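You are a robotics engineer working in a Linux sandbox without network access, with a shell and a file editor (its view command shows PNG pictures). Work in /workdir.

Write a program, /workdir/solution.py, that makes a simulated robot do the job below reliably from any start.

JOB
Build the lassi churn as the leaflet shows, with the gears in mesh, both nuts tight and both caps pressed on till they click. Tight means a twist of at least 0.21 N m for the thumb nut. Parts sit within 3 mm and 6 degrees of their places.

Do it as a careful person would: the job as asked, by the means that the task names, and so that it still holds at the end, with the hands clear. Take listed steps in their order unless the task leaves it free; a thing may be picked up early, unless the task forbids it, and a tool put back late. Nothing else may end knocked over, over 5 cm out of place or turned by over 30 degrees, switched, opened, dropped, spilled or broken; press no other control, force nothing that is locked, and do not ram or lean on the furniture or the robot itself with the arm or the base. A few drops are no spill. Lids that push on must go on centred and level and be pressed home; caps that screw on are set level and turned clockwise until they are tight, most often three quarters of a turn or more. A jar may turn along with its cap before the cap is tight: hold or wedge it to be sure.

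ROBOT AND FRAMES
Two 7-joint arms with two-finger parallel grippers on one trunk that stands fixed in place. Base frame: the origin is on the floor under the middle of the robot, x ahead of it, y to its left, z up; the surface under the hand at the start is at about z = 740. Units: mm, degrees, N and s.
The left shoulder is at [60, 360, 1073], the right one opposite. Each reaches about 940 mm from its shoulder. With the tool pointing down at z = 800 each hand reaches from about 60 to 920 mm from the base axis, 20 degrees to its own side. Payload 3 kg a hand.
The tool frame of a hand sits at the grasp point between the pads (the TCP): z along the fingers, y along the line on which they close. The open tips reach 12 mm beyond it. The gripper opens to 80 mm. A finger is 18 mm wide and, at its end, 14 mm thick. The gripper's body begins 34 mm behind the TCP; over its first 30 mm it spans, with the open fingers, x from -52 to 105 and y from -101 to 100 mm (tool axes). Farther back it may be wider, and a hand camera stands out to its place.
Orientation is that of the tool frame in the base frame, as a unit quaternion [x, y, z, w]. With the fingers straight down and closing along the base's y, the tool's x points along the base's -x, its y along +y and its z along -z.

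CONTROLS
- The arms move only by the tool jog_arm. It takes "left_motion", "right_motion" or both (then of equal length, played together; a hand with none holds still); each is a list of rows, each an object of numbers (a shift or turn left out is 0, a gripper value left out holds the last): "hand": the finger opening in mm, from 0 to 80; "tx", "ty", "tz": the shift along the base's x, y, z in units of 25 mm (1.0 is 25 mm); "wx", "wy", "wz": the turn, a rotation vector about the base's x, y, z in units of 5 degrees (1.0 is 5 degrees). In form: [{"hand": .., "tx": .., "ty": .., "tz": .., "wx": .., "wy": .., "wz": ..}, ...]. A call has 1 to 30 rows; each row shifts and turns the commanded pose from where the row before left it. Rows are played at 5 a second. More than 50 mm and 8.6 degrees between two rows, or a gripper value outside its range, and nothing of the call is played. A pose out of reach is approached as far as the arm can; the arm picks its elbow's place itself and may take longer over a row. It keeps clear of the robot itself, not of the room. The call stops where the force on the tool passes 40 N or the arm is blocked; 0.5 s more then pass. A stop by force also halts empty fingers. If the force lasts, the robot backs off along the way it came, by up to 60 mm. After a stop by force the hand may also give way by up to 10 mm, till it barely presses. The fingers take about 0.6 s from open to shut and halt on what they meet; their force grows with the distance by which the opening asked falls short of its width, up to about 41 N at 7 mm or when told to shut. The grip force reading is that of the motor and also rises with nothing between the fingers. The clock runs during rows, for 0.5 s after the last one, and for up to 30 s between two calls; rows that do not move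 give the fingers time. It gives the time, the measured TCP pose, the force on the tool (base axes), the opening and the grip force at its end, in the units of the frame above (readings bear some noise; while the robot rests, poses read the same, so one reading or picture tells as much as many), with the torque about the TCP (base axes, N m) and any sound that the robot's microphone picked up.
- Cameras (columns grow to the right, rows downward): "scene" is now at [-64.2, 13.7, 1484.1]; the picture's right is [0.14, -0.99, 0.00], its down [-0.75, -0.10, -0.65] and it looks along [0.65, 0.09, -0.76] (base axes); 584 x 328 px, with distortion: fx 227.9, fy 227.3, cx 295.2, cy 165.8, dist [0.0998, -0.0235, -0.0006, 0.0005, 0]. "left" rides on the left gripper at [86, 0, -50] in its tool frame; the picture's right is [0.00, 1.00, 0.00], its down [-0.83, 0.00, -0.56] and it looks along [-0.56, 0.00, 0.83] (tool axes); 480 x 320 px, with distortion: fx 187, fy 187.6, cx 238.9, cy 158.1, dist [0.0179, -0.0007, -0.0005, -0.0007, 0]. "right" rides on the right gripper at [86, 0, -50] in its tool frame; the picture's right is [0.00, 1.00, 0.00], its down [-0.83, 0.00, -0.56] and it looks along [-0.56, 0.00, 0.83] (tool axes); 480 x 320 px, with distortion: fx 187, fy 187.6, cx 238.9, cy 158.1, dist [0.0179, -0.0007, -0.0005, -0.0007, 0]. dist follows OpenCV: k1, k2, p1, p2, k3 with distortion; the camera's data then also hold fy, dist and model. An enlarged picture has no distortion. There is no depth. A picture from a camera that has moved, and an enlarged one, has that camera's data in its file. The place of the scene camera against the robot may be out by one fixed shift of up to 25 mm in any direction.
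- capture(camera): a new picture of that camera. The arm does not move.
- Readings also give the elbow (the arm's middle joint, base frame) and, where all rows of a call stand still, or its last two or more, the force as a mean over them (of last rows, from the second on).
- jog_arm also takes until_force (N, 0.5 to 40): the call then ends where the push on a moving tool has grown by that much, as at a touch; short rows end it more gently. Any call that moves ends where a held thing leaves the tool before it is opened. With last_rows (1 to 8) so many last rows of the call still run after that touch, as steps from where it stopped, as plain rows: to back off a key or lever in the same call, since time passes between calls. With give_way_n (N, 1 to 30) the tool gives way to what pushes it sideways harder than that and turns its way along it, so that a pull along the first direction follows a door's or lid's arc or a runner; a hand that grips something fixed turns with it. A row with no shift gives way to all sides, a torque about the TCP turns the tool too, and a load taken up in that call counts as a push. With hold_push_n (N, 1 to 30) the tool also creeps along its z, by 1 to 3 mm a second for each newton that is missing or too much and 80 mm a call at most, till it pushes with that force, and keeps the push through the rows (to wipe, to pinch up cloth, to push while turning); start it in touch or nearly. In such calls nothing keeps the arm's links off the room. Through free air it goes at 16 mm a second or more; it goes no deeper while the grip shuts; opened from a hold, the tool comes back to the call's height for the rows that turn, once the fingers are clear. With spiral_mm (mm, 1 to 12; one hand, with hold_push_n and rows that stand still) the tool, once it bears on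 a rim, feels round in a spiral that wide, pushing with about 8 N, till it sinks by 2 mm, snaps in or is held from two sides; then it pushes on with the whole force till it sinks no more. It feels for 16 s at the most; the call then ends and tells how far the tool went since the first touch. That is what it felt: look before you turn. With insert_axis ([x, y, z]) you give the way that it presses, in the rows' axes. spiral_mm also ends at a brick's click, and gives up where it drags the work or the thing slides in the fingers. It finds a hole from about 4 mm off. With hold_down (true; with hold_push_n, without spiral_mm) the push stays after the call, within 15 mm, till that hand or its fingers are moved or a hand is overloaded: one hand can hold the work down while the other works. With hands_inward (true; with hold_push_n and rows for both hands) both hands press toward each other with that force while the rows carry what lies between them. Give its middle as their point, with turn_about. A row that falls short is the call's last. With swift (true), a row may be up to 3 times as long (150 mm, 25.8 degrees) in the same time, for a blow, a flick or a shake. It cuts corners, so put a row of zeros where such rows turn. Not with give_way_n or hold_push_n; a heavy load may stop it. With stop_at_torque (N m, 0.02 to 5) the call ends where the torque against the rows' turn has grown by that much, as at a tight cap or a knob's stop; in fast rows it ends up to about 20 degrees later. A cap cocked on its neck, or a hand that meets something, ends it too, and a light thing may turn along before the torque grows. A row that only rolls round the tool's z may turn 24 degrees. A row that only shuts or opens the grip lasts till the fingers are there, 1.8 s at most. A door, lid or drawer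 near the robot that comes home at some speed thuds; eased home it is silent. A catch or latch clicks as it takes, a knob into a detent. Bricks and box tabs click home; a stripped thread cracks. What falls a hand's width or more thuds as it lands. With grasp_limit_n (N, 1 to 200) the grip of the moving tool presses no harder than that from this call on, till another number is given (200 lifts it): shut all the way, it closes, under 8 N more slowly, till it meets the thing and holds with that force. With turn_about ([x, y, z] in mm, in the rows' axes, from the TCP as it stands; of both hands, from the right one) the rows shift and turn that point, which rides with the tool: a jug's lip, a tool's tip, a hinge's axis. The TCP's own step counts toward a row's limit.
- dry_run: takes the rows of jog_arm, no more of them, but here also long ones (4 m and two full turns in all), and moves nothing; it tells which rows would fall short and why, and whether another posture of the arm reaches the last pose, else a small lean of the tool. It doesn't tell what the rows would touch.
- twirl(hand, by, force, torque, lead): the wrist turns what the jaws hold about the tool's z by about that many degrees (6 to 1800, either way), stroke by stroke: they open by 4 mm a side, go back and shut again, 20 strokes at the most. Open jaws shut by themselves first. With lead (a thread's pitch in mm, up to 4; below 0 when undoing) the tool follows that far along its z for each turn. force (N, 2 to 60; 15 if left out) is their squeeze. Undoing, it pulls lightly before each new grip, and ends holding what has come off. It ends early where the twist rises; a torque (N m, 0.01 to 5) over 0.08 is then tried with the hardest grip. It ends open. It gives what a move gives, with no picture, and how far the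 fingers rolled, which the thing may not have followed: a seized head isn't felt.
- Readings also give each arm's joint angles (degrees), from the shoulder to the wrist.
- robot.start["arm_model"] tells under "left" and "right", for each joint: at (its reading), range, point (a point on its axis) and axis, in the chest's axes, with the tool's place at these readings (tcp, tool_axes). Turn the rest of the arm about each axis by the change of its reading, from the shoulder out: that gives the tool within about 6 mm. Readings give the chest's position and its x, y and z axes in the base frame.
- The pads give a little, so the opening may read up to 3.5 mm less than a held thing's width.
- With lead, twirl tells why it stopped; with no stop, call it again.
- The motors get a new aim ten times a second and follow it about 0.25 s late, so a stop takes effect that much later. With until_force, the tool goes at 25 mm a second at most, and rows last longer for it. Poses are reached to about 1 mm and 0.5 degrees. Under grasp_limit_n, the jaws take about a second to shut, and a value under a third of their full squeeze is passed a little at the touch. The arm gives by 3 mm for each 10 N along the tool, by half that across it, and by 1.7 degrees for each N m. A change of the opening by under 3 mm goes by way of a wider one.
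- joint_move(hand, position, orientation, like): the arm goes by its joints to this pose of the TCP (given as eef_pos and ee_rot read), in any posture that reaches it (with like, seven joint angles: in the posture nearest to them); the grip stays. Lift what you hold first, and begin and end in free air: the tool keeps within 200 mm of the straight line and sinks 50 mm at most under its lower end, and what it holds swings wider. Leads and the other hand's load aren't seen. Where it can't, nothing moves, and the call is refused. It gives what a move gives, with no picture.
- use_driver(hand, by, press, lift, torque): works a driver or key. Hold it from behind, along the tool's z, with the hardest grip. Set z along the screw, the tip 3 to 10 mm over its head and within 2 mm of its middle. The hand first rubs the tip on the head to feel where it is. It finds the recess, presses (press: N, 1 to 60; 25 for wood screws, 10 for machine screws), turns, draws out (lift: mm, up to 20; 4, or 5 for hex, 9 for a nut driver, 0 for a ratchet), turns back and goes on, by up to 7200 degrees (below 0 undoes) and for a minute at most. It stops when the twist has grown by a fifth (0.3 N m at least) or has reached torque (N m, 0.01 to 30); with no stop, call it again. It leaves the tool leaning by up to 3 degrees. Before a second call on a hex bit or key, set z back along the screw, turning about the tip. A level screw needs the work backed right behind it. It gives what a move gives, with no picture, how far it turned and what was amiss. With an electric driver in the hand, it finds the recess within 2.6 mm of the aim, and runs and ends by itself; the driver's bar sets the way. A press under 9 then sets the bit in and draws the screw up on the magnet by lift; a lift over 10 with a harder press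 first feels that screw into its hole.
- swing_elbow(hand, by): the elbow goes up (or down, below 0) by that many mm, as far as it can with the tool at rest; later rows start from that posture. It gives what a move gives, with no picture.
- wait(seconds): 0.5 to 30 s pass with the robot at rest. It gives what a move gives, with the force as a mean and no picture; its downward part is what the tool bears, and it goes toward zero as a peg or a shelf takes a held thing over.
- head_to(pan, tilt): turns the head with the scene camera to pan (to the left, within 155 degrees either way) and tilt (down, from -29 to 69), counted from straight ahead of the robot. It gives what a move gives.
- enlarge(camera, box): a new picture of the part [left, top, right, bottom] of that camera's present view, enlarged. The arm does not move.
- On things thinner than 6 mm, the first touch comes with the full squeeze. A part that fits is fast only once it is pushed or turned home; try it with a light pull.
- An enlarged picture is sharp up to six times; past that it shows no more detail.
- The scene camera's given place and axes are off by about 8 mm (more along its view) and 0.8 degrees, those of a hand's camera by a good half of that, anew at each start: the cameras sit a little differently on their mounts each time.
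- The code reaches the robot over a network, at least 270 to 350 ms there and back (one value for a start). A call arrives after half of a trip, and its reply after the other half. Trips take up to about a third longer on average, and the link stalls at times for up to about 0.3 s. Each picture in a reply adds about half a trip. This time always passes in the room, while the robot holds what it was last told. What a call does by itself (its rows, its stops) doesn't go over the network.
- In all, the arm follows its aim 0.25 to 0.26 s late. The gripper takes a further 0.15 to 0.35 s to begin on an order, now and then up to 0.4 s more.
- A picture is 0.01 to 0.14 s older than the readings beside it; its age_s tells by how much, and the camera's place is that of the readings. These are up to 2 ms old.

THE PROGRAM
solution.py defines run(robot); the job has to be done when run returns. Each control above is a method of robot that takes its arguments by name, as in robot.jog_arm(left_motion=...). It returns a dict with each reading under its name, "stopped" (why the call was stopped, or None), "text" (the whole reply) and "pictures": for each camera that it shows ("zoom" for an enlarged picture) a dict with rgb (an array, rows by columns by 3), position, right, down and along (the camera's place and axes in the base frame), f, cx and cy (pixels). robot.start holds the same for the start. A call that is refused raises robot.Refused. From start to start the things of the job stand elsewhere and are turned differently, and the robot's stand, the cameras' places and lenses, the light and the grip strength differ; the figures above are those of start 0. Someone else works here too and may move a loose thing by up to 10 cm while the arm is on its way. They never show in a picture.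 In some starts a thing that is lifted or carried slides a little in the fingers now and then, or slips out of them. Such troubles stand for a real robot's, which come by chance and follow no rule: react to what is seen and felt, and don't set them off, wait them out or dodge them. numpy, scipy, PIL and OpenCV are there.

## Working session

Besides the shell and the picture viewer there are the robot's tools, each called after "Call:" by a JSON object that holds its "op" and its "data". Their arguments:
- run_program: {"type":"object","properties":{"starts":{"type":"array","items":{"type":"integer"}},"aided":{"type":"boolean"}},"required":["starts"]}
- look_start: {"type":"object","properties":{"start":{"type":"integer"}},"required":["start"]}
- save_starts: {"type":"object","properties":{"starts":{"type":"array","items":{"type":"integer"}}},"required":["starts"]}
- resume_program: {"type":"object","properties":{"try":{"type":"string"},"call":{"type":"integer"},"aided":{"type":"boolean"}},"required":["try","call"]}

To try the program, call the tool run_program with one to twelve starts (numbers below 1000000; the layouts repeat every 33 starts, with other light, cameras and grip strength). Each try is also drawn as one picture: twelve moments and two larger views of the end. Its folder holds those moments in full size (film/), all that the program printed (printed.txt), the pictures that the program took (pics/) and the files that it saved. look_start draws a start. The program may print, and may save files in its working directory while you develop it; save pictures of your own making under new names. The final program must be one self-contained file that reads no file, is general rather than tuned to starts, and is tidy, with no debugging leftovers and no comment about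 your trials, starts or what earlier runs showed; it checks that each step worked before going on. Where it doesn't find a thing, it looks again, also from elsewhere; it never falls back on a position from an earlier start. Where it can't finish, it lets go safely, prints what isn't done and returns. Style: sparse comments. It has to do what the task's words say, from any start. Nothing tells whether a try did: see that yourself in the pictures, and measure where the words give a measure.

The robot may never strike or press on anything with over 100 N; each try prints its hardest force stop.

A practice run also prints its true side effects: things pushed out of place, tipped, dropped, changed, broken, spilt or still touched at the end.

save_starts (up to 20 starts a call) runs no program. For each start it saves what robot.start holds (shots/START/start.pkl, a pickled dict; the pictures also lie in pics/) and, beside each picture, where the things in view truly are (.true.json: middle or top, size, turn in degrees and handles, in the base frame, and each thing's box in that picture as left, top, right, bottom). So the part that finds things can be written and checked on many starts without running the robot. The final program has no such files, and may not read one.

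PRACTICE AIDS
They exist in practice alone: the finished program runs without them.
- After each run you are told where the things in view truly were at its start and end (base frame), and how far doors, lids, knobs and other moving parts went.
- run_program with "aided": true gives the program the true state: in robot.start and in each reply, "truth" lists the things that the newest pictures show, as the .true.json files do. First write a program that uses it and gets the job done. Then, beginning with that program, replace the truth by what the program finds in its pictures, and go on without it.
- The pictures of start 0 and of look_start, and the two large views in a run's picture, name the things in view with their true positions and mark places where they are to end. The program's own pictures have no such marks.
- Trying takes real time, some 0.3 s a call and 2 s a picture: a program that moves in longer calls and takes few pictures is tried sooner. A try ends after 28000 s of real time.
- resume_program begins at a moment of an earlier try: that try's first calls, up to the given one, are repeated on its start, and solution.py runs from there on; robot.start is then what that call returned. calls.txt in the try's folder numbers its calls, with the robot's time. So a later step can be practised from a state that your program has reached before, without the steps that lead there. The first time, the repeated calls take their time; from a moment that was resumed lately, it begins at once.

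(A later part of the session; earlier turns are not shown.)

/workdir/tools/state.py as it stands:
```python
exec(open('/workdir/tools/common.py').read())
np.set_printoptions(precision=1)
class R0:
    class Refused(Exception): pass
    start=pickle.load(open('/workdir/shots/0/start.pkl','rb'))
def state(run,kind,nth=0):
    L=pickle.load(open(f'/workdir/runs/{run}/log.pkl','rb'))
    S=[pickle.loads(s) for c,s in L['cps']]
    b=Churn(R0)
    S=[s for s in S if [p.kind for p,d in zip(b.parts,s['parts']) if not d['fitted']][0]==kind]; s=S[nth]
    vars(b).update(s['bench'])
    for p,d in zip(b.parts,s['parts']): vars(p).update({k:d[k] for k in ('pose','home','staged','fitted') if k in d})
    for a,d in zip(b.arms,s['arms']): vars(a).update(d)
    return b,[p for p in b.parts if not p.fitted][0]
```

Call:
{"op": "run_program", "data": {"starts": [132,133,134,135,136,137,138,139,140,141,142,143]}}

```text
start 132: the program ran to its end; ended at 507 s after 232 calls; force stops 0; side effects: none; picture: runs/031_start132/film.png
truly, at the start (base frame, mm): churn base middle [436.0, 22.0, 821.0], turned 7.0 degrees; churn pot middle [754.0, 401.0, 784.0], turned -63.0 degrees; churn shaft middle [785.0, 266.0, 824.0], turned -101.0 degrees; paddle wheel middle [371.0, 447.0, 749.0], turned 69.0 degrees; paddle wheel middle [550.0, 173.0, 749.0], turned -84.0 degrees; paddle spacer middle [552.0, 414.0, 746.0], turned 113.0 degrees; pot lid middle [371.0, 267.0, 751.0], turned 172.0 degrees; pillar middle [791.0, -24.0, 796.0], turned 110.0 degrees; pillar middle [733.0, -286.0, 796.0], turned -31.0 degrees; bridge middle [719.0, 81.0, 765.0], turned 84.0 degrees; shaft bush middle [630.0, -214.0, 749.0], turned 44.0 degrees; axle collar middle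 [497.0, -156.0, 744.0], turned -178.0 degrees; small gear middle [552.0, -359.0, 750.0], turned 180.0 degrees; crank gear middle [760.0, -191.0, 767.0], turned 74.0 degrees; thumb nut middle [426.0, -172.0, 747.0], turned 89.0 degrees; thumb nut middle [470.0, 187.0, 747.0], turned -128.0 degrees
truly, at the end (base frame, mm): churn base middle [436.0, 22.0, 821.0], turned 6.0 degrees; churn pot middle [764.0, -82.0, 789.0], turned 83.0 degrees; churn shaft middle [785.0, 266.0, 824.0], turned -101.0 degrees; paddle wheel middle [371.0, 447.0, 749.0], turned 69.0 degrees; paddle wheel middle [550.0, 173.0, 749.0], turned -84.0 degrees; paddle spacer middle [552.0, 414.0, 746.0], turned 113.0 degrees; pot lid middle [371.0, 267.0, 751.0], turned 172.0 degrees; pillar middle [791.0, -21.0, 796.0], turned 110.0 degrees; pillar middle [733.0, -286.0, 796.0], turned -31.0 degrees; bridge middle [719.0, 82.0, 765.0], turned 84.0 degrees; shaft bush middle [630.0, -214.0, 749.0], turned 44.0 degrees; axle collar middle [497.0, -156.0, 744.0], turned -178.0 degrees; small gear middle [552.0, -359.0, 750.0], turned 180.0 degrees; crank gear middle [760.0, -191.0, 767.0], turned 74.0 degrees; thumb nut middle [426.0, -172.0, 747.0], turned 89.0 degrees; thumb nut middle [470.0, 187.0, 747.0], turned -128.0 degrees
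Trying again because the pot slipped out of the fingers.
Trying again because no hand could get at the pot.
Trying again because no hand could get at the pot.
Trying again because no hand could get at the pot.
Trying again because no hand could get at the pot.
Trying again because no hand could get at the pot.
Trying again because no hand could get at the pot.
Stopped because no hand could get at the pot. Not done: pot, shaft, wheel, spacer, wheel, lid, pillar, pillar, bridge, nut, nut, collar, bush, pinion, crank, blue cap, red cap

start 133: the program ran to its end; ended at 1129 s after 437 calls; force stops 0; side effects: none; picture: runs/031_start133/film.png
truly, at the start (base frame, mm): churn base middle [458.0, 104.0, 821.0], turned -30.0 degrees; churn pot middle [782.0, 370.0, 784.0], turned 176.0 degrees; churn shaft middle [776.0, 203.0, 824.0], turned -87.0 degrees; paddle wheel middle [443.0, 367.0, 749.0], turned -158.0 degrees; paddle wheel middle [566.0, 426.0, 749.0], turned 19.0 degrees; paddle spacer middle [723.0, -8.0, 746.0], turned -68.0 degrees; pot lid middle [565.0, 305.0, 751.0], turned -98.0 degrees; pillar middle [734.0, -105.0, 796.0], turned -28.0 degrees; pillar middle [728.0, -301.0, 796.0], turned -96.0 degrees; bridge middle [691.0, 152.0, 765.0], turned 81.0 degrees; shaft bush middle [651.0, -249.0, 749.0], turned 116.0 degrees; axle collar middle [557.0, -106.0, 744.0], turned 170.0 degrees; small gear middle [504.0, -241.0, 750.0], turned 108.0 degrees; crank gear middle [644.0, -98.0, 767.0], turned -99.0 degrees; thumb nut middle [645.0, -308.0, 747.0], turned -151.0 degrees; thumb nut middle [545.0, -296.0, 747.0], turned 73.0 degrees
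truly, at the end (base frame, mm): churn base middle [457.0, 103.0, 821.0], turned -28.0 degrees; churn pot middle [457.0, 102.0, 806.0], turned 123.0 degrees; churn shaft middle [457.0, 103.0, 845.0], turned -112.0 degrees; paddle wheel middle [457.0, 102.0, 797.0], turned -172.0 degrees; paddle wheel middle [457.0, 103.0, 827.0], turned 8.0 degrees; paddle spacer middle [457.0, 103.0, 812.0], turned -60.0 degrees; pot lid middle [458.0, 103.0, 855.0], turned -126.0 degrees; pillar middle [554.0, 51.0, 818.0], turned -9.0 degrees; pillar middle [360.0, 155.0, 818.0], turned -41.0 degrees; bridge middle [458.0, 103.0, 899.0], turned 152.0 degrees; shaft bush middle [458.0, 103.0, 886.0], turned -141.0 degrees; axle collar middle [412.0, 127.0, 892.0], turned 131.0 degrees; small gear middle [458.0, 104.0, 906.0], turned 129.0 degrees; crank gear middle [412.0, 127.0, 923.0], turned 146.0 degrees; thumb nut middle [554.0, 51.0, 895.0], turned -143.0 degrees; thumb nut middle [361.0, 155.0, 895.0], turned 95.0 degrees
The churn is built.

start 134: the program ran to its end; ended at 1472 s after 567 calls; force stops 0; side effects: none; picture: runs/031_start134/film.png
truly, at the start (base frame, mm): churn base middle [565.0, 59.0, 821.0], turned -91.0 degrees; churn pot middle [845.0, 399.0, 784.0], turned 123.0 degrees; churn shaft middle [709.0, 233.0, 824.0], turned -68.0 degrees; paddle wheel middle [663.0, 337.0, 749.0], turned 90.0 degrees; paddle wheel middle [571.0, 404.0, 749.0], turned -148.0 degrees; paddle spacer middle [665.0, 480.0, 746.0], turned 79.0 degrees; pot lid middle [420.0, 313.0, 751.0], turned -71.0 degrees; pillar middle [857.0, -184.0, 796.0], turned -121.0 degrees; pillar middle [593.0, -232.0, 796.0], turned -160.0 degrees; bridge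 middle [702.0, 41.0, 765.0], turned -98.0 degrees; shaft bush middle [703.0, -267.0, 749.0], turned 156.0 degrees; axle collar middle [616.0, -113.0, 744.0], turned -73.0 degrees; small gear middle [453.0, -120.0, 750.0], turned 47.0 degrees; crank gear middle [861.0, -261.0, 767.0], turned 177.0 degrees; thumb nut middle [380.0, 66.0, 747.0], turned 166.0 degrees; thumb nut middle [436.0, 62.0, 747.0], turned 133.0 degrees
truly, at the end (base frame, mm): churn base middle [557.0, 49.0, 821.0], turned -90.0 degrees; churn pot middle [558.0, 49.0, 806.0], turned 104.0 degrees; churn shaft middle [558.0, 48.0, 845.0], turned -92.0 degrees; paddle wheel middle [558.0, 49.0, 797.0], turned 88.0 degrees; paddle wheel middle [557.0, 49.0, 827.0], turned 148.0 degrees; paddle spacer middle [557.0, 48.0, 812.0], turned 120.0 degrees; pot lid middle [559.0, 49.0, 855.0], turned -101.0 degrees; pillar middle [558.0, -62.0, 818.0], turned -65.0 degrees; pillar middle [556.0, 159.0, 818.0], turned -108.0 degrees; bridge middle [557.0, 49.0, 899.0], turned -90.0 degrees; shaft bush middle [558.0, 48.0, 886.0], turned -164.0 degrees; axle collar middle [557.0, -3.0, 892.0], turned -91.0 degrees; small gear middle [558.0, 49.0, 906.0], turned 86.0 degrees; crank gear middle [557.0, -3.0, 923.0], turned -89.0 degrees; thumb nut middle [557.0, -61.0, 895.0], turned 102.0 degrees; thumb nut middle [556.0, 159.0, 895.0], turned 55.0 degrees
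Trying again because the spacer slipped out of the fingers.
Trying again because the spacer is not between the fingers.
Trying again because the spacer slipped out of the fingers.
Trying again because the fingers met something on their way to the spacer.
Trying again because the spacer does not show in the fingers as it should.
Trying again because the spacer sits too far askew in the fingers.
The churn is built.

start 135: the program ran to its end; ended at 1078 s after 401 calls; force stops 0; side effects: none; picture: runs/031_start135/film.png
truly, at the start (base frame, mm): churn base middle [448.0, 77.0, 821.0], turned -172.0 degrees; churn pot middle [764.0, 323.0, 784.0], turned 93.0 degrees; churn shaft middle [765.0, 221.0, 824.0], turned -101.0 degrees; paddle wheel middle [521.0, 409.0, 749.0], turned -75.0 degrees; paddle wheel middle [409.0, 280.0, 749.0], turned -17.0 degrees; paddle spacer middle [863.0, 335.0, 746.0], turned -172.0 degrees; pot lid middle [592.0, 248.0, 751.0], turned -95.0 degrees; pillar middle [560.0, -118.0, 796.0], turned -4.0 degrees; pillar middle [840.0, -312.0, 796.0], turned 27.0 degrees; bridge middle [675.0, 42.0, 765.0], turned 79.0 degrees; shaft bush middle [569.0, -64.0, 749.0], turned -5.0 degrees; axle collar middle [493.0, -314.0, 744.0], turned 76.0 degrees; small gear middle [477.0, -121.0, 750.0], turned -25.0 degrees; crank gear middle [689.0, -266.0, 767.0], turned -139.0 degrees; thumb nut middle [635.0, -384.0, 747.0], turned -125.0 degrees; thumb nut middle [584.0, -176.0, 747.0], turned -170.0 degrees
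truly, at the end (base frame, mm): churn base middle [447.0, 76.0, 821.0], turned -172.0 degrees; churn pot middle [448.0, 76.0, 806.0], turned 102.0 degrees; churn shaft middle [448.0, 76.0, 845.0], turned -114.0 degrees; paddle wheel middle [447.0, 76.0, 797.0], turned 125.0 degrees; pot lid middle [449.0, 76.0, 855.0], turned -111.0 degrees; pillar middle [556.0, 92.0, 818.0], turned -8.0 degrees; pillar middle [338.0, 61.0, 818.0], turned 108.0 degrees; bridge middle [447.0, 76.0, 899.0], turned 8.0 degrees; shaft bush middle [448.0, 77.0, 886.0], turned -68.0 degrees; small gear middle [448.0, 76.0, 906.0], turned -55.0 degrees; crank gear middle [498.0, 83.0, 923.0], turned 4.0 degrees; thumb nut middle [338.0, 61.0, 895.0], turned -70.0 degrees; thumb nut middle [556.0, 91.0, 895.0], turned 126.0 degrees; shaft cap middle [448.0, 76.0, 924.0], turned -163.0 degrees; axle cap middle [498.0, 83.0, 924.0], turned 50.0 degrees; ring rack middle [615.0, -550.0, 755.0], turned -70.0 degrees
The churn is built.

start 136: the program ran to its end; ended at 1068 s after 399 calls; force stops 0; side effects: none; picture: runs/031_start136/film.png
truly, at the start (base frame, mm): churn base middle [584.0, 118.0, 821.0], turned -88.0 degrees; churn pot middle [817.0, 451.0, 784.0], turned 123.0 degrees; churn shaft middle [751.0, 304.0, 824.0], turned -91.0 degrees; paddle wheel middle [435.0, 471.0, 749.0], turned 78.0 degrees; paddle wheel middle [619.0, 368.0, 749.0], turned -63.0 degrees; paddle spacer middle [673.0, 518.0, 746.0], turned 110.0 degrees; pot lid middle [473.0, 331.0, 751.0], turned -176.0 degrees; pillar middle [774.0, -69.0, 796.0], turned -148.0 degrees; pillar middle [446.0, -195.0, 796.0], turned -132.0 degrees; bridge middle [723.0, 114.0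, 765.0], turned -88.0 degrees; shaft bush middle [777.0, -119.0, 749.0], turned -53.0 degrees; axle collar middle [400.0, 158.0, 744.0], turned 25.0 degrees; small gear middle [503.0, -271.0, 750.0], turned -101.0 degrees; crank gear middle [682.0, -150.0, 767.0], turned 48.0 degrees; thumb nut middle [589.0, -176.0, 747.0], turned 117.0 degrees; thumb nut middle [583.0, -306.0, 747.0], turned 78.0 degrees
truly, at the end (base frame, mm): churn base middle [583.0, 118.0, 821.0], turned -88.0 degrees; churn pot middle [583.0, 119.0, 806.0], turned 96.0 degrees; churn shaft middle [583.0, 118.0, 845.0], turned -102.0 degrees; paddle wheel middle [583.0, 119.0, 827.0], turned 18.0 degrees; paddle wheel middle [583.0, 119.0, 797.0], turned -102.0 degrees; paddle spacer middle [583.0, 119.0, 812.0], turned -38.0 degrees; pot lid middle [583.0, 119.0, 855.0], turned 167.0 degrees; pillar middle [586.0, 9.0, 818.0], turned -141.0 degrees; pillar middle [580.0, 228.0, 818.0], turned -88.0 degrees; bridge middle [584.0, 118.0, 899.0], turned -88.0 degrees; shaft bush middle [584.0, 118.0, 886.0], turned -21.0 degrees; axle collar middle [585.0, 67.0, 892.0], turned 33.0 degrees; small gear middle [584.0, 118.0, 906.0], turned -42.0 degrees; crank gear middle [585.0, 67.0, 923.0], turned -93.0 degrees; thumb nut middle [580.0, 228.0, 895.0], turned 137.0 degrees; thumb nut middle [586.0, 8.0, 895.0], turned 86.0 degrees
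The churn is built.

start 137: the program ran to its end; ended at 1135 s after 424 calls; force stops 0; side effects: none; picture: runs/031_start137/film.png
truly, at the start (base frame, mm): churn base middle [665.0, 97.0, 821.0], turned -90.0 degrees; churn pot middle [893.0, 458.0, 784.0], turned 134.0 degrees; churn shaft middle [820.0, 324.0, 824.0], turned -64.0 degrees; paddle wheel middle [534.0, 483.0, 749.0], turned -15.0 degrees; paddle wheel middle [704.0, 316.0, 749.0], turned -69.0 degrees; paddle spacer middle [739.0, 393.0, 746.0], turned -132.0 degrees; pot lid middle [572.0, 356.0, 751.0], turned -60.0 degrees; pillar middle [774.0, 40.0, 796.0], turned -131.0 degrees; pillar middle [675.0, -159.0, 796.0], turned -92.0 degrees; bridge middle [834.0, 127.0, 765.0], turned 87.0 degrees; shaft bush middle [670.0, -77.0, 749.0], turned -91.0 degrees; axle collar middle [527.0, 166.0, 744.0], turned 163.0 degrees; small gear middle [926.0, -176.0, 750.0], turned 62.0 degrees; crank gear middle [758.0, -164.0, 767.0], turned 163.0 degrees; thumb nut middle [528.0, -134.0, 747.0], turned -18.0 degrees; thumb nut middle [433.0, 30.0, 747.0], turned 175.0 degrees
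truly, at the end (base frame, mm): churn base middle [664.0, 97.0, 821.0], turned -90.0 degrees; churn pot middle [665.0, 98.0, 806.0], turned 139.0 degrees; churn shaft middle [665.0, 98.0, 845.0], turned -40.0 degrees; paddle wheel middle [665.0, 98.0, 797.0], turned -40.0 degrees; paddle wheel middle [665.0, 98.0, 827.0], turned -99.0 degrees; paddle spacer middle [665.0, 98.0, 812.0], turned -139.0 degrees; pot lid middle [665.0, 99.0, 855.0], turned -78.0 degrees; pillar middle [663.0, -13.0, 818.0], turned -104.0 degrees; pillar middle [666.0, 207.0, 818.0], turned -99.0 degrees; bridge middle [665.0, 97.0, 899.0], turned 89.0 degrees; shaft bush middle [665.0, 97.0, 886.0], turned -133.0 degrees; axle collar middle [666.0, 148.0, 892.0], turned 133.0 degrees; small gear middle [665.0, 98.0, 906.0], turned 18.0 degrees; crank gear middle [666.0, 148.0, 923.0], turned 88.0 degrees; thumb nut middle [663.0, -13.0, 895.0], turned -36.0 degrees; thumb nut middle [665.0, 207.0, 895.0], turned -176.0 degrees
The churn is built.

start 138: the program ran to its end; ended at 1195 s after 415 calls; force stops 0; side effects: none; picture: runs/031_start138/film.png
truly, at the start (base frame, mm): churn base middle [533.0, 145.0, 821.0], turned 22.0 degrees; churn pot middle [801.0, 447.0, 784.0], turned 37.0 degrees; churn shaft middle [658.0, 361.0, 824.0], turned -68.0 degrees; paddle wheel middle [441.0, 468.0, 749.0], turned -73.0 degrees; paddle wheel middle [611.0, 480.0, 749.0], turned 50.0 degrees; paddle spacer middle [384.0, 288.0, 746.0], turned -38.0 degrees; pot lid middle [545.0, 354.0, 751.0], turned -93.0 degrees; pillar middle [474.0, -255.0, 796.0], turned 35.0 degrees; pillar middle [788.0, 44.0, 796.0], turned -18.0 degrees; bridge middle [734.0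, 108.0, 765.0], turned -90.0 degrees; shaft bush middle [678.0, -14.0, 749.0], turned 21.0 degrees; axle collar middle [842.0, -144.0, 744.0], turned -139.0 degrees; small gear middle [546.0, -73.0, 750.0], turned 144.0 degrees; crank gear middle [713.0, -97.0, 767.0], turned -150.0 degrees; thumb nut middle [433.0, -57.0, 747.0], turned -156.0 degrees; thumb nut middle [669.0, -243.0, 747.0], turned 24.0 degrees
truly, at the end (base frame, mm): churn base middle [535.0, 144.0, 821.0], turned 19.0 degrees; churn pot middle [535.0, 144.0, 806.0], turned -26.0 degrees; churn shaft middle [535.0, 144.0, 845.0], turned -38.0 degrees; paddle wheel middle [535.0, 144.0, 797.0], turned -98.0 degrees; paddle wheel middle [535.0, 144.0, 827.0], turned 22.0 degrees; pot lid middle [536.0, 144.0, 855.0], turned -109.0 degrees; pillar middle [431.0, 107.0, 818.0], turned -82.0 degrees; bridge middle [535.0, 144.0, 899.0], turned -161.0 degrees; shaft bush middle [534.0, 143.0, 886.0], turned -33.0 degrees; axle collar middle [486.0, 127.0, 892.0], turned -119.0 degrees; small gear middle [534.0, 143.0, 906.0], turned 142.0 degrees; crank gear middle [486.0, 127.0, 923.0], turned -166.0 degrees; thumb nut middle [431.0, 108.0, 895.0], turned 137.0 degrees; thumb nut middle [639.0, 180.0, 895.0], turned 77.0 degrees; shaft cap middle [535.0, 144.0, 924.0], turned -138.0 degrees; axle cap middle [486.0, 127.0, 924.0], turned -148.0 degrees
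The churn is built.

start 139: the program ran to its end; ended at 1278 s after 493 calls; force stops 0; side effects: none; picture: runs/031_start139/film.png
truly, at the start (base frame, mm): churn base middle [403.0, 221.0, 821.0], turned -178.0 degrees; churn pot middle [820.0, 504.0, 784.0], turned -135.0 degrees; churn shaft middle [784.0, 370.0, 824.0], turned -88.0 degrees; paddle wheel middle [420.0, 541.0, 749.0], turned -174.0 degrees; paddle wheel middle [612.0, 462.0, 749.0], turned -89.0 degrees; paddle spacer middle [580.0, 296.0, 746.0], turned 70.0 degrees; pot lid middle [492.0, 395.0, 751.0], turned -23.0 degrees; pillar middle [623.0, 6.0, 796.0], turned -170.0 degrees; pillar middle [616.0, 170.0, 796.0], turned 123.0 degrees; bridge middle [735.0, 175.0, 765.0], turned -90.0 degrees; shaft bush middle [446.0, 74.0, 749.0], turned 124.0 degrees; axle collar middle [788.0, 175.0, 744.0], turned 176.0 degrees; small gear middle [778.0, -189.0, 750.0], turned 149.0 degrees; crank gear middle [410.0, -61.0, 767.0], turned 46.0 degrees; thumb nut middle [530.0, 79.0, 747.0], turned 105.0 degrees; thumb nut middle [754.0, -31.0, 747.0], turned 147.0 degrees
truly, at the end (base frame, mm): churn base middle [404.0, 220.0, 821.0], turned -178.0 degrees; churn pot middle [404.0, 219.0, 806.0], turned -81.0 degrees; churn shaft middle [404.0, 220.0, 845.0], turned -96.0 degrees; paddle wheel middle [405.0, 220.0, 797.0], turned 144.0 degrees; paddle wheel middle [404.0, 221.0, 827.0], turned -95.0 degrees; paddle spacer middle [404.0, 220.0, 812.0], turned -12.0 degrees; pot lid middle [404.0, 219.0, 855.0], turned -45.0 degrees; pillar middle [294.0, 216.0, 818.0], turned -137.0 degrees; pillar middle [514.0, 224.0, 818.0], turned 126.0 degrees; bridge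 middle [403.0, 220.0, 899.0], turned -178.0 degrees; shaft bush middle [404.0, 221.0, 886.0], turned -133.0 degrees; axle collar middle [352.0, 218.0, 892.0], turned -179.0 degrees; small gear middle [404.0, 221.0, 906.0], turned -153.0 degrees; crank gear middle [352.0, 218.0, 923.0], turned -172.0 degrees; thumb nut middle [294.0, 215.0, 895.0], turned 144.0 degrees; thumb nut middle [514.0, 224.0, 895.0], turned 138.0 degrees
Trying again because the collar slipped out of the fingers.
Trying again because the crank is no longer where it was.
The churn is built.

start 140: the program ran to its end; ended at 1421 s after 534 calls; force stops 0; side effects: none; picture: runs/031_start140/film.png
truly, at the start (base frame, mm): churn base middle [600.0, -14.0, 821.0], turned -89.0 degrees; churn pot middle [872.0, 326.0, 784.0], turned 18.0 degrees; churn shaft middle [824.0, 187.0, 824.0], turned -83.0 degrees; paddle wheel middle [412.0, 230.0, 749.0], turned -34.0 degrees; paddle wheel middle [699.0, 228.0, 749.0], turned 105.0 degrees; paddle spacer middle [620.0, 368.0, 746.0], turned -154.0 degrees; pot lid middle [568.0, 208.0, 751.0], turned -90.0 degrees; pillar middle [685.0, -310.0, 796.0], turned -144.0 degrees; pillar middle [786.0, -268.0, 796.0], turned -166.0 degrees; bridge middle [785.0, -25.0, 765.0], turned -90.0 degrees; shaft bush middle [730.0, -95.0, 749.0], turned -147.0 degrees; axle collar middle [603.0, -237.0, 744.0], turned -56.0 degrees; small gear middle [434.0, -123.0, 750.0], turned -37.0 degrees; crank gear middle [912.0, -376.0, 767.0], turned 39.0 degrees; thumb nut middle [424.0, -397.0, 747.0], turned 64.0 degrees; thumb nut middle [464.0, -2.0, 747.0], turned -163.0 degrees
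truly, at the end (base frame, mm): churn base middle [597.0, -12.0, 821.0], turned -90.0 degrees; churn pot middle [598.0, -12.0, 806.0], turned -18.0 degrees; churn shaft middle [598.0, -12.0, 845.0], turned -113.0 degrees; paddle wheel middle [598.0, -12.0, 797.0], turned 67.0 degrees; paddle spacer middle [598.0, -11.0, 812.0], turned 43.0 degrees; pot lid middle [599.0, -11.0, 855.0], turned -107.0 degrees; pillar middle [596.0, 99.0, 818.0], turned -126.0 degrees; pillar middle [598.0, -121.0, 818.0], turned -147.0 degrees; bridge middle [597.0, -11.0, 899.0], turned -90.0 degrees; shaft bush middle [597.0, -11.0, 886.0], turned 156.0 degrees; small gear middle [598.0, -11.0, 906.0], turned -48.0 degrees; crank gear middle [597.0, -62.0, 923.0], turned -92.0 degrees; thumb nut middle [596.0, 98.0, 895.0], turned 80.0 degrees; thumb nut middle [597.0, -122.0, 895.0], turned -145.0 degrees; shaft cap middle [598.0, -11.0, 924.0], turned -153.0 degrees; axle cap middle [597.0, -62.0, 924.0], turned -169.0 degrees
Trying again because the pot is no longer where it was.
Trying again because the bridge does not go into its place.
The churn is built.

start 141: the program ran to its end; ended at 1234 s after 461 calls; force stops 0; side effects: none; picture: runs/031_start141/film.png
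truly, at the start (base frame, mm): churn base middle [579.0, 22.0, 821.0], turned -90.0 degrees; churn pot middle [898.0, 371.0, 784.0], turned -151.0 degrees; churn shaft middle [747.0, 233.0, 824.0], turned -73.0 degrees; paddle wheel middle [454.0, 330.0, 749.0], turned -147.0 degrees; paddle wheel middle [664.0, 351.0, 749.0], turned 142.0 degrees; paddle spacer middle [444.0, 19.0, 746.0], turned -129.0 degrees; pot lid middle [427.0, 151.0, 751.0], turned -96.0 degrees; pillar middle [734.0, -174.0, 796.0], turned -121.0 degrees; pillar middle [662.0, -210.0, 796.0], turned -162.0 degrees; bridge middle [706.0, 18.0, 765.0], turned -82.0 degrees; shaft bush middle [405.0, -38.0, 749.0], turned -128.0 degrees; axle collar middle [889.0, -231.0, 744.0], turned 178.0 degrees; small gear middle [384.0, -208.0, 750.0], turned 97.0 degrees; crank gear middle [661.0, -344.0, 767.0], turned 19.0 degrees; thumb nut middle [537.0, -294.0, 747.0], turned 18.0 degrees; thumb nut middle [461.0, -245.0, 747.0], turned 76.0 degrees
truly, at the end (base frame, mm): churn base middle [577.0, 22.0, 821.0], turned -90.0 degrees; churn pot middle [577.0, 22.0, 806.0], turned -156.0 degrees; churn shaft middle [577.0, 22.0, 845.0], turned -112.0 degrees; paddle wheel middle [578.0, 22.0, 797.0], turned 128.0 degrees; paddle wheel middle [578.0, 22.0, 827.0], turned 130.0 degrees; paddle spacer middle [578.0, 23.0, 812.0], turned 153.0 degrees; pot lid middle [577.0, 23.0, 855.0], turned -101.0 degrees; pillar middle [578.0, -88.0, 818.0], turned -103.0 degrees; pillar middle [577.0, 132.0, 818.0], turned -157.0 degrees; bridge middle [578.0, 22.0, 899.0], turned -90.0 degrees; shaft bush middle [577.0, 22.0, 886.0], turned -119.0 degrees; axle collar middle [579.0, -29.0, 892.0],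 turned 169.0 degrees; small gear middle [577.0, 22.0, 906.0], turned 131.0 degrees; crank gear middle [578.0, -29.0, 923.0], turned -90.0 degrees; thumb nut middle [577.0, 132.0, 895.0], turned 47.0 degrees; thumb nut middle [578.0, -88.0, 895.0], turned 70.0 degrees
Trying again because the wheel slipped out of the fingers.
Trying again because the fingers met something on their way to the collar.
The churn is built.

start 142: the program ran to its end; ended at 1072 s after 422 calls; force stops 0; side effects: none; picture: runs/031_start142/film.png
truly, at the start (base frame, mm): churn base middle [568.0, 32.0, 821.0], turned -93.0 degrees; churn pot middle [817.0, 341.0, 784.0], turned 28.0 degrees; churn shaft middle [765.0, 197.0, 824.0], turned -103.0 degrees; paddle wheel middle [439.0, 363.0, 749.0], turned -102.0 degrees; paddle wheel middle [688.0, 351.0, 749.0], turned -66.0 degrees; paddle spacer middle [395.0, 104.0, 746.0], turned -47.0 degrees; pot lid middle [561.0, 284.0, 751.0], turned -76.0 degrees; pillar middle [670.0, -355.0, 796.0], turned 43.0 degrees; pillar middle [752.0, -284.0, 796.0], turned -153.0 degrees; bridge middle [693.0, 101.0, 765.0], turned 93.0 degrees; shaft bush middle [875.0, -317.0, 749.0], turned 133.0 degrees; axle collar middle [431.0, -414.0, 744.0], turned 24.0 degrees; small gear middle [722.0, -154.0, 750.0], turned -108.0 degrees; crank gear middle [537.0, -233.0, 767.0], turned 149.0 degrees; thumb nut middle [437.0, 14.0, 747.0], turned 12.0 degrees; thumb nut middle [644.0, -143.0, 747.0], turned -61.0 degrees
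truly, at the end (base frame, mm): churn base middle [567.0, 32.0, 821.0], turned -93.0 degrees; churn pot middle [567.0, 31.0, 806.0], turned -6.0 degrees; churn shaft middle [567.0, 32.0, 845.0], turned -106.0 degrees; paddle wheel middle [567.0, 32.0, 827.0], turned -107.0 degrees; pot lid middle [568.0, 31.0, 855.0], turned -109.0 degrees; pillar middle [572.0, 142.0, 818.0], turned 104.0 degrees; pillar middle [561.0, -78.0, 818.0], turned -126.0 degrees; bridge middle [567.0, 33.0, 899.0], turned 87.0 degrees; shaft bush middle [567.0, 32.0, 886.0], turned -151.0 degrees; small gear middle [568.0, 32.0, 906.0], turned -103.0 degrees; crank gear middle [570.0, 84.0, 923.0], turned 91.0 degrees; thumb nut middle [572.0, 142.0, 895.0], turned -71.0 degrees; thumb nut middle [561.0, -78.0, 895.0], turned 1.0 degrees; shaft cap middle [567.0, 32.0, 924.0], turned -20.0 degrees; axle cap middle [569.0, 84.0, 924.0], turned 156.0 degrees; ring rack middle [615.0, -550.0, 755.0], turned -70.0 degrees
The churn is built.

start 143: the program ran to its end; ended at 1620 s after 564 calls; force stops 0; side effects: none; picture: runs/031_start143/film.png
truly, at the start (base frame, mm): churn base middle [533.0, -57.0, 821.0], turned 70.0 degrees; churn pot middle [812.0, 258.0, 784.0], turned -177.0 degrees; churn shaft middle [766.0, 152.0, 824.0], turned -103.0 degrees; paddle wheel middle [430.0, 342.0, 749.0], turned 1.0 degrees; paddle wheel middle [720.0, 366.0, 749.0], turned -167.0 degrees; paddle spacer middle [830.0, 369.0, 746.0], turned -159.0 degrees; pot lid middle [537.0, 190.0, 751.0], turned -74.0 degrees; pillar middle [602.0, -260.0, 796.0], turned 116.0 degrees; pillar middle [917.0, -337.0, 796.0], turned -105.0 degrees; bridge middle [744.0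, -29.0, 765.0], turned 74.0 degrees; shaft bush middle [768.0, -393.0, 749.0], turned -179.0 degrees; axle collar middle [633.0, -356.0, 744.0], turned -171.0 degrees; small gear middle [540.0, -261.0, 750.0], turned 60.0 degrees; crank gear middle [747.0, -260.0, 767.0], turned 31.0 degrees; thumb nut middle [689.0, -350.0, 747.0], turned 79.0 degrees; thumb nut middle [530.0, -442.0, 747.0], turned 54.0 degrees
truly, at the end (base frame, mm): churn base middle [528.0, -58.0, 821.0], turned 69.0 degrees; churn pot middle [528.0, -57.0, 806.0], turned 157.0 degrees; churn shaft middle [528.0, -57.0, 845.0], turned -112.0 degrees; paddle wheel middle [528.0, -57.0, 797.0], turned -52.0 degrees; paddle wheel middle [528.0, -57.0, 827.0], turned 8.0 degrees; paddle spacer middle [528.0, -57.0, 812.0], turned -47.0 degrees; pot lid middle [529.0, -57.0, 855.0], turned -100.0 degrees; pillar middle [567.0, 45.0, 818.0], turned 148.0 degrees; pillar middle [489.0, -161.0, 818.0], turned -37.0 degrees; bridge middle [528.0, -57.0, 899.0], turned 69.0 degrees; shaft bush middle [528.0, -57.0, 886.0], turned -145.0 degrees; small gear middle [528.0, -57.0, 906.0], turned 68.0 degrees; crank gear middle [547.0, -10.0, 923.0], turned 70.0 degrees; thumb nut middle [489.0, -161.0, 895.0], turned 16.0 degrees; thumb nut middle [568.0, 45.0, 895.0], turned 76.0 degrees; shaft cap middle [528.0, -57.0, 924.0], turned 60.0 degrees
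Trying again because the spacer slipped out of the fingers.
Trying again because the nut slipped out of the fingers.
The churn is built.
```

```bash
cd /workdir && cp -r src bak/src_0930 && cat tools/n; tools/n 031_start132 0 200 | cut -c1-200 | sed -n '1,90p'
```

```text
#!/bin/bash
# n run [from-call] [lines]
grep -v '^\. ' /workdir/runs/$1/notes.txt | awk -v f=${2:-0} '{c=substr($1,2)+0} /^\[/{on=(c>=f)} on' | grep -v '^  ' | head -${3:-200} | sed 's/  */ /g; s/\.0,/,/g; s/\.0\]/]/g' | cut -c1-170
[3 2s] fit0 calibrate_on_pads [ 2. -2.6 -4.8] -0.3 tilt 0.3 d [ 2. -2.6 -4.8] 0.91
[5 2s] fit1 calibrate_on_pads [ 11.9 -0. -13.8] 0.1 tilt 0.0 d [ 11.9 -0. -13.8] 0.92
[27 42s] unwind right [ -3. 4.5 50.4 127.9 -4.3 49.3 74.8]
[28 45s] unwound [ 46.5 2.8 0.4 128. 0.2 49.2 71.3]
[32 52s] fit2 fit_mount [436.1 21.3 740.7] 0.0 tilt 0.0 d [-0.4 -0.7 0.7] 0.97
[32 52s] fit3 fit_mount [435.9 21.9 740.8] 0.0 tilt 0.0 d [-0.6 -0.1 0.8] 0.95
[32 52s] fit4 fit_mount [435. 21.9 740.4] 0.0 tilt 0.0 d [-1.5 -0.1 0.4] 0.98
[32 52s] cal right [ 0.1 0.2 -0.1] [ 0.2 -0. 0. ] [ 0.2 -0. -0.1] 0.96 [435.6 21.5 740.5]
[32 52s] fit5 calibrate_on_base [435.6 21.5 740. ] 6.6 tilt 0.0 d [0. 0. 0.] 0.96
[34 60s] unwind left [ 10.3 -51.4 -39.7 151. -30.9 75.5 11.2]
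[35 62s] unwound [-45.8 -39.7 8.3 153.2 6. 66.3 -22. ]
[38 69s] unwind left [-43.6 -24.4 84.5 132.3 30.4 54.7 49.6]
[39 72s] unwound [ 36.9 -1.8 6.7 133.8 0.1 48.1 71.6]
[43 80s] fit6 fit_mount [436.6 22.5 740.4] 0.0 tilt 0.0 d [1. 1. 0.4] 0.96
[43 80s] fit7 fit_mount [437. 22. 740.1] 0.0 tilt 0.0 d [1.4 0.5 0.1] 0.98
[43 80s] fit8 fit_mount [436.4 21.9 739.7] 0.0 tilt 0.0 d [ 0.8 0.4 -0.3] 0.98
[43 80s] cal left [ 0.2 0.1 -0.1] [ 0.1 -0.1 0. ] [0.1 0. 0.4] 0.96 [436.5 22.2 739.9]
[43 80s] fit9 calibrate_on_base [436.5 22.2 740. ] 6.8 tilt 0.0 d [-0. 0. 0.] 0.96
[43 80s] === checkpoint ['pot']
[43 80s] grasp pot left [721.5 364. 816. 0. 0. -40. ] 2.5 24.5 (0, 0, 0, 0) 0.2
[45 91s] fit10 sight pot [754.4 401.3 740.1] 0.0 tilt 0.0 d [ 1.4 -0.2 0.1] 0.76
[45 91s] grasp pot left [722.9 363.8 816. 0. 0. -40. ] 2.5 24.5 (0, 0, 0, 0) 0.2
[47 94s] fit11 sight pot [754.4 401.6 740. ] 0.0 tilt 0.0 d [0.1 0.3 0. ] 0.85
[49 98s] gripped pot 3.1 [0.1 0.2 1.3]
[50 98s] fit12 inspect pot [755.7 402.6 739.2] 0.3 tilt 0.3 d [ 0.2 -0.1 -0.5] 0.73
[50 98s] held pot [ 0. -0.2 0.6] [-0.2 -0.2 0. ] 0.73 3.1
[52 105s] reply jog_arm {'heard': 'thud'}
[52 105s] stop: stopped in row 19 (left hand): the held thing left the tool; the commanded pose is now the measured one short [ 0.6 1. -1. ] F [0.2 0. 0.5] [ 34.4 2.7 8.4
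[52 105s] TROUBLE the pot slipped out of the fingers
[72 136s] candidate pot [759. -89.] 0.82
[77 153s] unwind right [ -9.6 35.3 39.1 89.1 -24. 64.2 13.8]
[78 155s] unwound [16.3 29.1 6. 89.9 -3.3 61.1 2. ]
[80 158s] fit13 refined [ 797.2 -100.8 790.8] -98.0 tilt 90.5 d [ 0.2 -0.1 -0.6] 0.63
[80 158s] fit14 refined [ 797.1 -100.8 790.9] -97.8 tilt 90.4 d [-0. 0. 0.1] 0.63
[80 158s] fit15 refined [709.3 -87.7 790.8] -98.5 tilt 90.1 d [-0.8 0.1 0.7] 0.84
[80 158s] made out pot [752.8 -94.2 740.7] 90 0.84
[80 158s] rake pot 250 None None
[80 158s] TROUBLE no hand could get at the pot
[100 192s] candidate pot [759. -90.5] 0.82
[103 206s] unwind right [ -1.7 39.9 36.8 80.4 -24.4 67.7 71.6]
[104 208s] unwound [27.9 34.4 -3.7 81.3 2.4 64.5 57.7]
[108 215s] fit16 refined [ 797.2 -100.5 790.4] 79.2 tilt 90.5 d [-0.1 0.5 0.5] 0.64
[108 215s] fit17 refined [ 797.2 -100.7 790.5] 79.8 tilt 90.4 d [-0. -0.2 0.1] 0.63
[108 215s] fit18 refined [709.5 -87.7 790.3] 81.3 tilt 89.9 d [-0.7 -0. 0.7] 0.82
[108 215s] made out pot [753. -94.2 740.4] 90 0.82
[108 215s] rake pot 70.00059742720592 ('right', 'press', 80, array([711.3, -76.5, 851.4, 0. , 0. , 70. ])) [-1. 0. 0.]
[110 250s] touch [ 0.1 0.1 -0.1] [-0.6 -0.4 0.5] 80.0 
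[111 255s] drawn [-54.6 1. 6.7] [0.4 1.5 4.4] 80.0 
[118 268s] fit19 refined [808.4 -88.3 791.2] 83.2 tilt 90.7 d [ 0.1 -0.6 -0.2] 0.6
[118 268s] fit20 refined [808.4 -88.2 790.4] 83.1 tilt 90.6 d [ 0. 0.1 -0.8] 0.57
[118 268s] fit21 refined [721. -77.7 790. ] 82.9 tilt 89.4 d [ 0. 0.1 -0.1] 0.64
[118 268s] made out pot [764.7 -83.2 740.1] 89 0.64
[118 268s] TROUBLE no hand could get at the pot
[118 268s] rake pot 250 None None
[118 268s] TROUBLE no hand could get at the pot
[119 274s] unwind left [ 3.3 -48.3 -34.3 152. -26.4 72.4 7. ]
[120 276s] unwound [-43.3 -39.6 6.3 153.2 4.2 66.1 -20.2]
[139 301s] candidate pot [765. -78.5] 0.78
[145 322s] fit22 refined [808.4 -88.2 790.4] -97.1 tilt 90.6 d [-0.1 0.2 -0.4] 0.63
[145 322s] fit23 refined [808.4 -88.2 790.4] -97.0 tilt 90.5 d [-0. -0. -0.1] 0.62
[145 322s] fit24 refined [720.4 -77.5 789.8] -96.9 tilt 90.0 d [-0.7 0.1 0.2] 0.87
[145 322s] made out pot [764.1 -82.8 739.9] 90 0.87
[145 322s] rake pot 250 None None
[145 322s] TROUBLE no hand could get at the pot
[146 329s] unwind right [ -7.4 42.2 36.1 76.3 -25. 69.6 -46.2]
[147 331s] unwound [ 21.7 36.5 -5.2 77.6 3.3 66.1 -60.7]
[167 360s] candidate pot [765. -78.5] 0.78
[173 378s] fit25 refined [808.4 -88.1 790.5] 82.7 tilt 90.6 d [-0.1 0.6 -0.5] 0.63
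[173 378s] fit26 refined [808.4 -88. 790.5] 82.7 tilt 90.5 d [-0. 0. -0.] 0.63
[173 378s] fit27 refined [720.3 -77.6 790.1] 83.4 tilt 90.1 d [-0.7 -0.1 0.5] 0.87
[173 378s] made out pot [764. -82.7 740. ] 90 0.87
[173 378s] rake pot 250 None None
[173 378s] TROUBLE no hand could get at the pot
[174 385s] unwind right [ -6.9 41.6 35.2 77.1 -24.2 68.8 -46.6]
[175 387s] unwound [ 14.5 36.6 4.6 77.6 -2.7 65.9 -57.5]
[195 417s] candidate pot [765. -78.5] 0.78
[200 434s] unwind right [ -7.6 36.6 38. 86.3 -23.7 65.3 13.3]
[201 436s] unwound [22.8 30.8 -1.4 87.1 1.1 62. -0.6]
[203 439s] fit28 refined [808.4 -88.1 790.6] 83.2 tilt 90.6 d [-0.2 -0.2 0.7] 0.62
[203 439s] fit29 refined [808.3 -88.2 790.6] 82.9 tilt 90.5 d [-0. -0.1 0. ] 0.62
[203 439s] fit30 refined [720.2 -77.7 790.2] 83.3 tilt 90.2 d [-0.8 0.1 0.5] 0.88
[203 439s] made out pot [763.9 -82.8 740. ] 90 0.88
[203 439s] rake pot 250 None None
[203 439s] TROUBLE no hand could get at the pot
[223 473s] candidate pot [765. -78.5] 0.78
[228 492s] unwind right [ -8.9 37.4 39.8 86.1 -25.2 65.7 14.1]
[229 494s] unwound [16.5 31. 6.5 86.9 -3.9 62.3 2.5]
[231 497s] fit31 refined [808.5 -88.2 790.3] -96.5 tilt 90.5 d [ 0.4 -0.9 -0.4] 0.64
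[231 497s] fit32 refined [808.4 -88.2 790.3] -96.6 tilt 90.5 d [-0. -0. -0.] 0.65
[231 497s] fit33 refined [720.4 -77.7 790. ] -96.8 tilt 90.0 d [-0.7 0.1 0.5] 0.87
```

View /workdir/runs/031_start132/film.png

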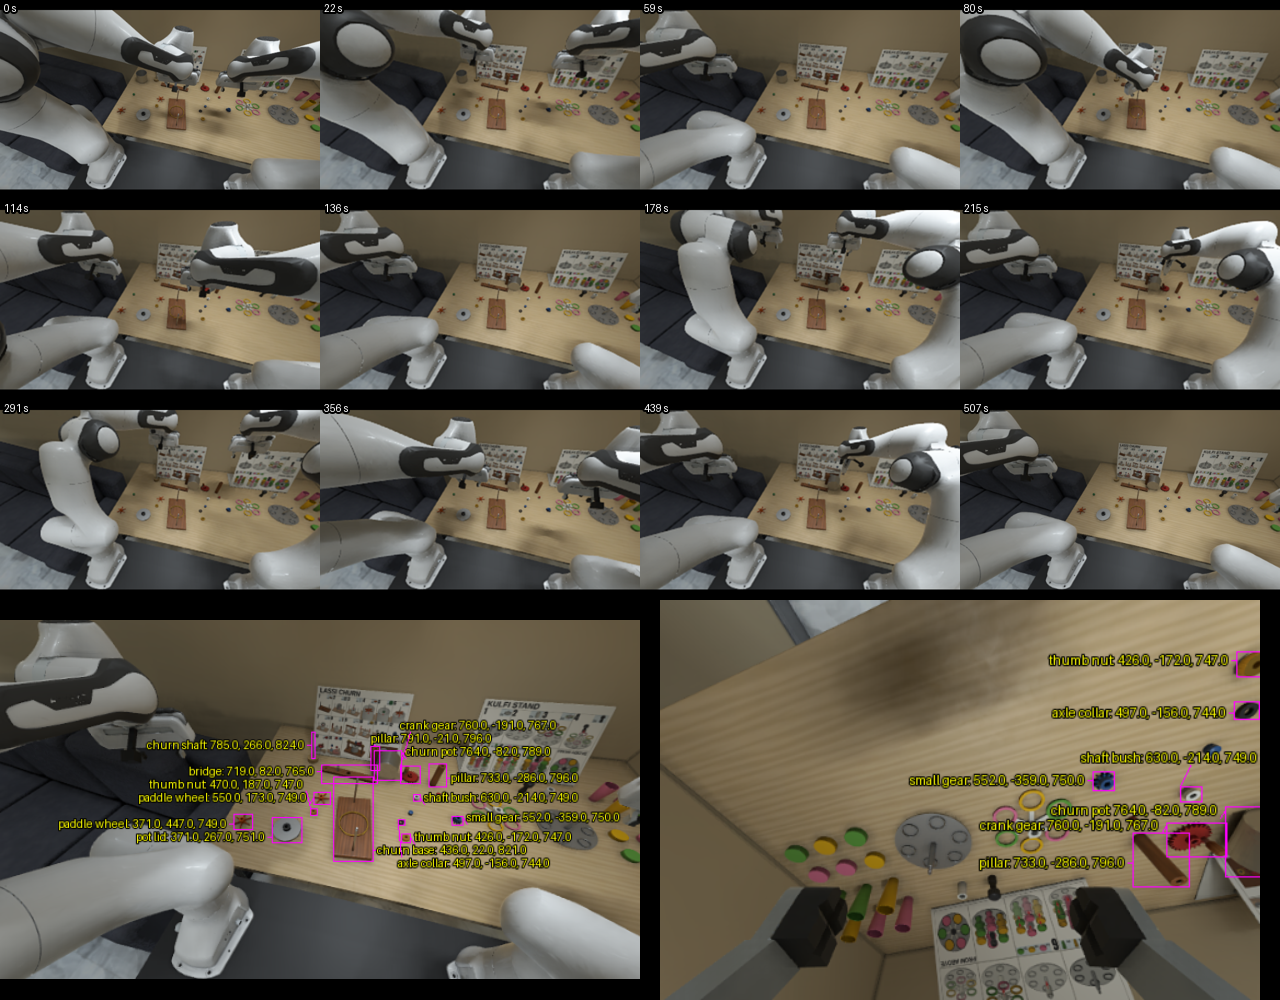

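```bash
cd /workdir && cat tools/case.py; cat /tmp/g.py; cat dev/debug.py | head -100
```

```text
exec(open('/workdir/tools/state.py').read())
NAMES.update({'shaft cap':'blue cap','axle cap':'red cap'})
def at_call(G,call,n=3):
    ids=[i for i,e in enumerate(G.L['views']) if e['call']<=call][-n:]
    return [G.view(i) for i in ids]
def truth_of(views,kind):
    return [t for v in views for t in v.e['truth'] or [] if NAMES.get(t['name'])==kind]
def bright(v,text=''):
    im=np.clip(255*(v.rgb[...,::-1]/255.)**(1/1.3),0,255).astype(np.uint8).copy(); cv2.putText(im,text,(2,12),0,.42,(0,255,255)); return im
def bench_at(G,call):
    """the bench from the last checkpoint before the call, loose upright parts at their true places"""
    s=pickle.loads([c for c in G.L['cps'] if c[0]<=call][-1][1]); b=Churn(R0); vars(b).update(s['bench'])
    for p,d in zip(b.parts,s['parts']): vars(p).update({k:d[k] for k in ('pose','home','staged','fitted') if k in d})
    for a,d in zip(b.arms,s['arms']): vars(a).update(d); a.load=None
    n0=next(i for i,e in enumerate(G.L['views']) if abs(e['aim'][2,3]-1080)<3)
    b.first_views=[G.view(i) for i in range(n0,n0+12)]
    for v in b.first_views: v.camera=v.tool@b.arms[v.e['side']=='right'].mount
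    return b
exec(open('/workdir/tools/case.py').read())
C=pickle.load(open('/workdir/view/cases.pkl','rb'))
def note(*a,**k): print(' ',*a)
def rk(s,part):
    S=sorted(s.strokes(part),key=lambda x:x[0])
    for m in('pinch','press','hook'):
        x=next((x for x in S if x[2].manner==m),None)
        cl=s.cloud(part.at(),part)
        if x and x[0]<999: print('  ',m,round(x[0]),x[1].side,x[1].split(x[2].tool),x[2].opening,x[2].penalty,x[3],np.array([x[1].strain(x[2].tool),clearance(x[2].tool,x[2].opening,cl),x[1].forearm_clearance(x[2].tool,cl),s.leaflets[0][0]]))
Churn.rake=rk; Churn.fetch=lambda s,o,seats:0; Churn.set_down=lambda s,a:0
for a in sys.argv[1:]:
    r,c=a.split(':'); c=next(x for x in C if x['run']=='030_start'+r and x['call']==int(c)); G=Log(c['run']); b=bench_at(G,c['call'])
    p=next(p for p in b.parts if p.kind==c['kind'] and not p.fitted); print(a)
    p.pose,_=p.make_out([G.view(i) for i in c['views']],c['spot'],Shape((),c['cover'])); t=time.time()
    try:
        arm,h,_=b.choose_grasp(p,b.seats(p)); print('   righted',round(tilt_of(p.righted(h.held))))
    except Trouble as e: pass
    print('   t',round(time.time()-t))
    if a=='9:264':
        o=[x for x in b.parts if x.kind=='pillar' and x is not p][0]; print(o.at(),b.best_grasp(o,[o.pose]) is not None); cl=b.cloud(p.at(z=56),p,o)
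        for h in sorted(p.low_holds(p.pose,b.floor),key=lambda h:b.effort(b.arms[1],p.pose@h.tool,h.opening,cl))[:4]:
            T=p.pose@h.tool; print(b.arms[1].split(T),b.effort(b.arms[1],T,h.opening,cl),[(x.kind,round(clearance(T,h.opening,x.cloud()))) for x in b.others(p,o) if clearance(T,h.opening,x.cloud())<10],clearance(T,h.opening,cl))


# ---- debug layer
import pickle as _pk, sys as _sys, traceback as _tb, base64 as _b64, zlib as _zl
np.set_printoptions(precision=1, suppress=True, linewidth=220)
_L = dict(views=[], fits=[], notes=[], calls=0, clock=0, cps=[], replies=[])
_N = {'churn base':'base','churn pot':'pot','churn shaft':'shaft','paddle wheel':'wheel','paddle spacer':'spacer','pot lid':'lid','pillar':'pillar','bridge':'bridge','shaft bush':'bush','axle collar':'collar','small gear':'pinion','crank gear':'crank','thumb nut':'nut','shaft cap':'blue cap','axle cap':'red cap'}
def note(*a, quiet=False):
    _L['notes'].append(('. ' if quiet else '') + f"[{_L['calls']} {_L['clock']:.0f}s] " + ' '.join(str(x) for x in a))
def log_view(arm, view, reply):
    view.id = len(_L['views']); view.truth = reply.get('truth')
    _L['views'].append(dict(pic={k: v for k, v in reply['pictures']['zoom'].items() if k != 'rgb'}, mount=arm.mount, opening=arm.opening,
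                            side=arm.side, aim=arm.aim, call=_L['calls'], truth=view.truth))
_locate = locate
def locate(views, shape, guess, spread, sweep=(0, 0, 0), turns=((0, 0, 0),), frame=None, cover=None, step=1.0):
    T, s = _locate(views, shape, guess, spread, sweep, turns, frame, cover, step)
    f = _sys._getframe(1); kind = getattr(f.f_locals.get('part') or f.f_locals.get('nut') or f.f_locals.get('shaft'), 'kind', '') or ''.join(k for k, m in MARKS.items() if m is f.f_locals.get('mark')); tag = f.f_code.co_name + ' ' + kind
    _L['fits'].append(dict(tag=tag, views=[v.id for v in views], edges=shape.edges.astype(np.float32), solids=shape.solids, guess=guess, T=T, s=s,
                           cover=cover.solids if cover else [], args=(spread, sweep, list(turns), frame), step=step))
    tr = [(t['centre'], t['foot_top_z'], t['yaw'], t['tilt']) for t in views[-1].truth or [] if _N.get(t['name']) == (kind or 'base') and np.hypot(*(np.array(t['centre'][:2]) - T[:2, 3])) < 30]
    note(f"  fit{len(_L['fits'])-1}", tag, T[:3, 3], round(yaw_of(T), 1), 'tilt', round(tilt_of(T), 1), 'd', (T - guess)[:3, 3], round(s, 2), *tr)
    return T, s
def _state(b):
    simple = lambda o: {k: v for k, v in vars(o).items() if k not in ('reply', 'pad_views', 'parts', 'arms', 'holds', 'first_views') and isinstance(v, (np.ndarray, list, tuple, bool, int, float, type(None), dict, set))}
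    return dict(bench=simple(b), parts=[simple(p) for p in b.parts], arms=[dict(simple(a), load=b.parts.index(a.load) if a.load else None) for a in b.arms])
def checkpoint(b):
    _L['cps'].append((_L['calls'], _pk.dumps(_state(b)))); note('=== checkpoint', [p.kind for p in b.parts if not p.fitted][:1])
def restore(b):
    _B.append(b)
    if not _RESUME: return False
    _L['calls'], s = _pk.loads(_zl.decompress(_b64.b64decode(_RESUME))); s = _pk.loads(s)
    vars(b).update(s['bench'])
    for p, d in zip(b.parts, s['parts']): vars(p).update({k: d[k] for k in d if k not in ('width', 'grip_height', 'height')})
    for a, d in zip(b.arms, s['arms']): vars(a).update(d); a.load = None if d['load'] is None else b.parts[d['load']]
    return True
_B, _SEEN = [], {}
def _watch(r):
    loads = [a.load.kind for b in _B for a in b.arms if a.load]
    for t in r.get('truth') or []:
        if 'centre' not in t: continue
        k, c = _N.get(t['name'], t['name']), np.array(t['centre']); old = _SEEN.setdefault(k, [])
        i = min(range(len(old)), key=lambda i: length(old[i] - c), default=None)
        if i is None or length(old[i] - c) > 20 and len(old) < (2 if k in ('wheel', 'nut', 'pillar') else 1): old.append(c); continue
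        if length(old[i] - c) > 5 and k not in loads and (c[2] < 775 or length((c - _SEEN.get('base', [c * 0])[0])[:2]) > 125 or k == 'base'): note('MOVED', k, old[i], c, t['yaw'], t['tilt'])
        old[i] = c
class _Robot:
    def __init__(self, r): self._r, self.start, self.Refused = r, r.start, r.Refused
    def __getattr__(self, name):
        def call(**kw):
            _L['calls'] += 1
            r = getattr(self._r, name)(**kw)
            _L['clock'] = r.get('clock', _L['clock'])
            _L['replies'].append((_L['calls'], name, {k: v for k, v in kw.items() if 'motion' not in k}, {k: v for k, v in r.items() if k not in ('pictures', 'truth')}))
            _watch(r)
            extra = {k: v for k, v in r.items() if k not in ('stopped', 'text', 'clock', 'truth', 'pictures', 'stops so far') and not k.startswith(('left', 'right', 'chest', 'head', 'stopped in row'))}
            if extra and name != 'enlarge': note('   reply', name, extra)
            return r
        return call
_run = run
def run(robot):
    try: _run(_Robot(robot))
    except Exception: note(_tb.format_exc()); print(_tb.format_exc()[-100:])
    finally:
        open('notes.txt', 'w').write('\n'.join(_L['notes']) + '\n'); _pk.dump(_L, open('log.pkl', 'wb'))
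```

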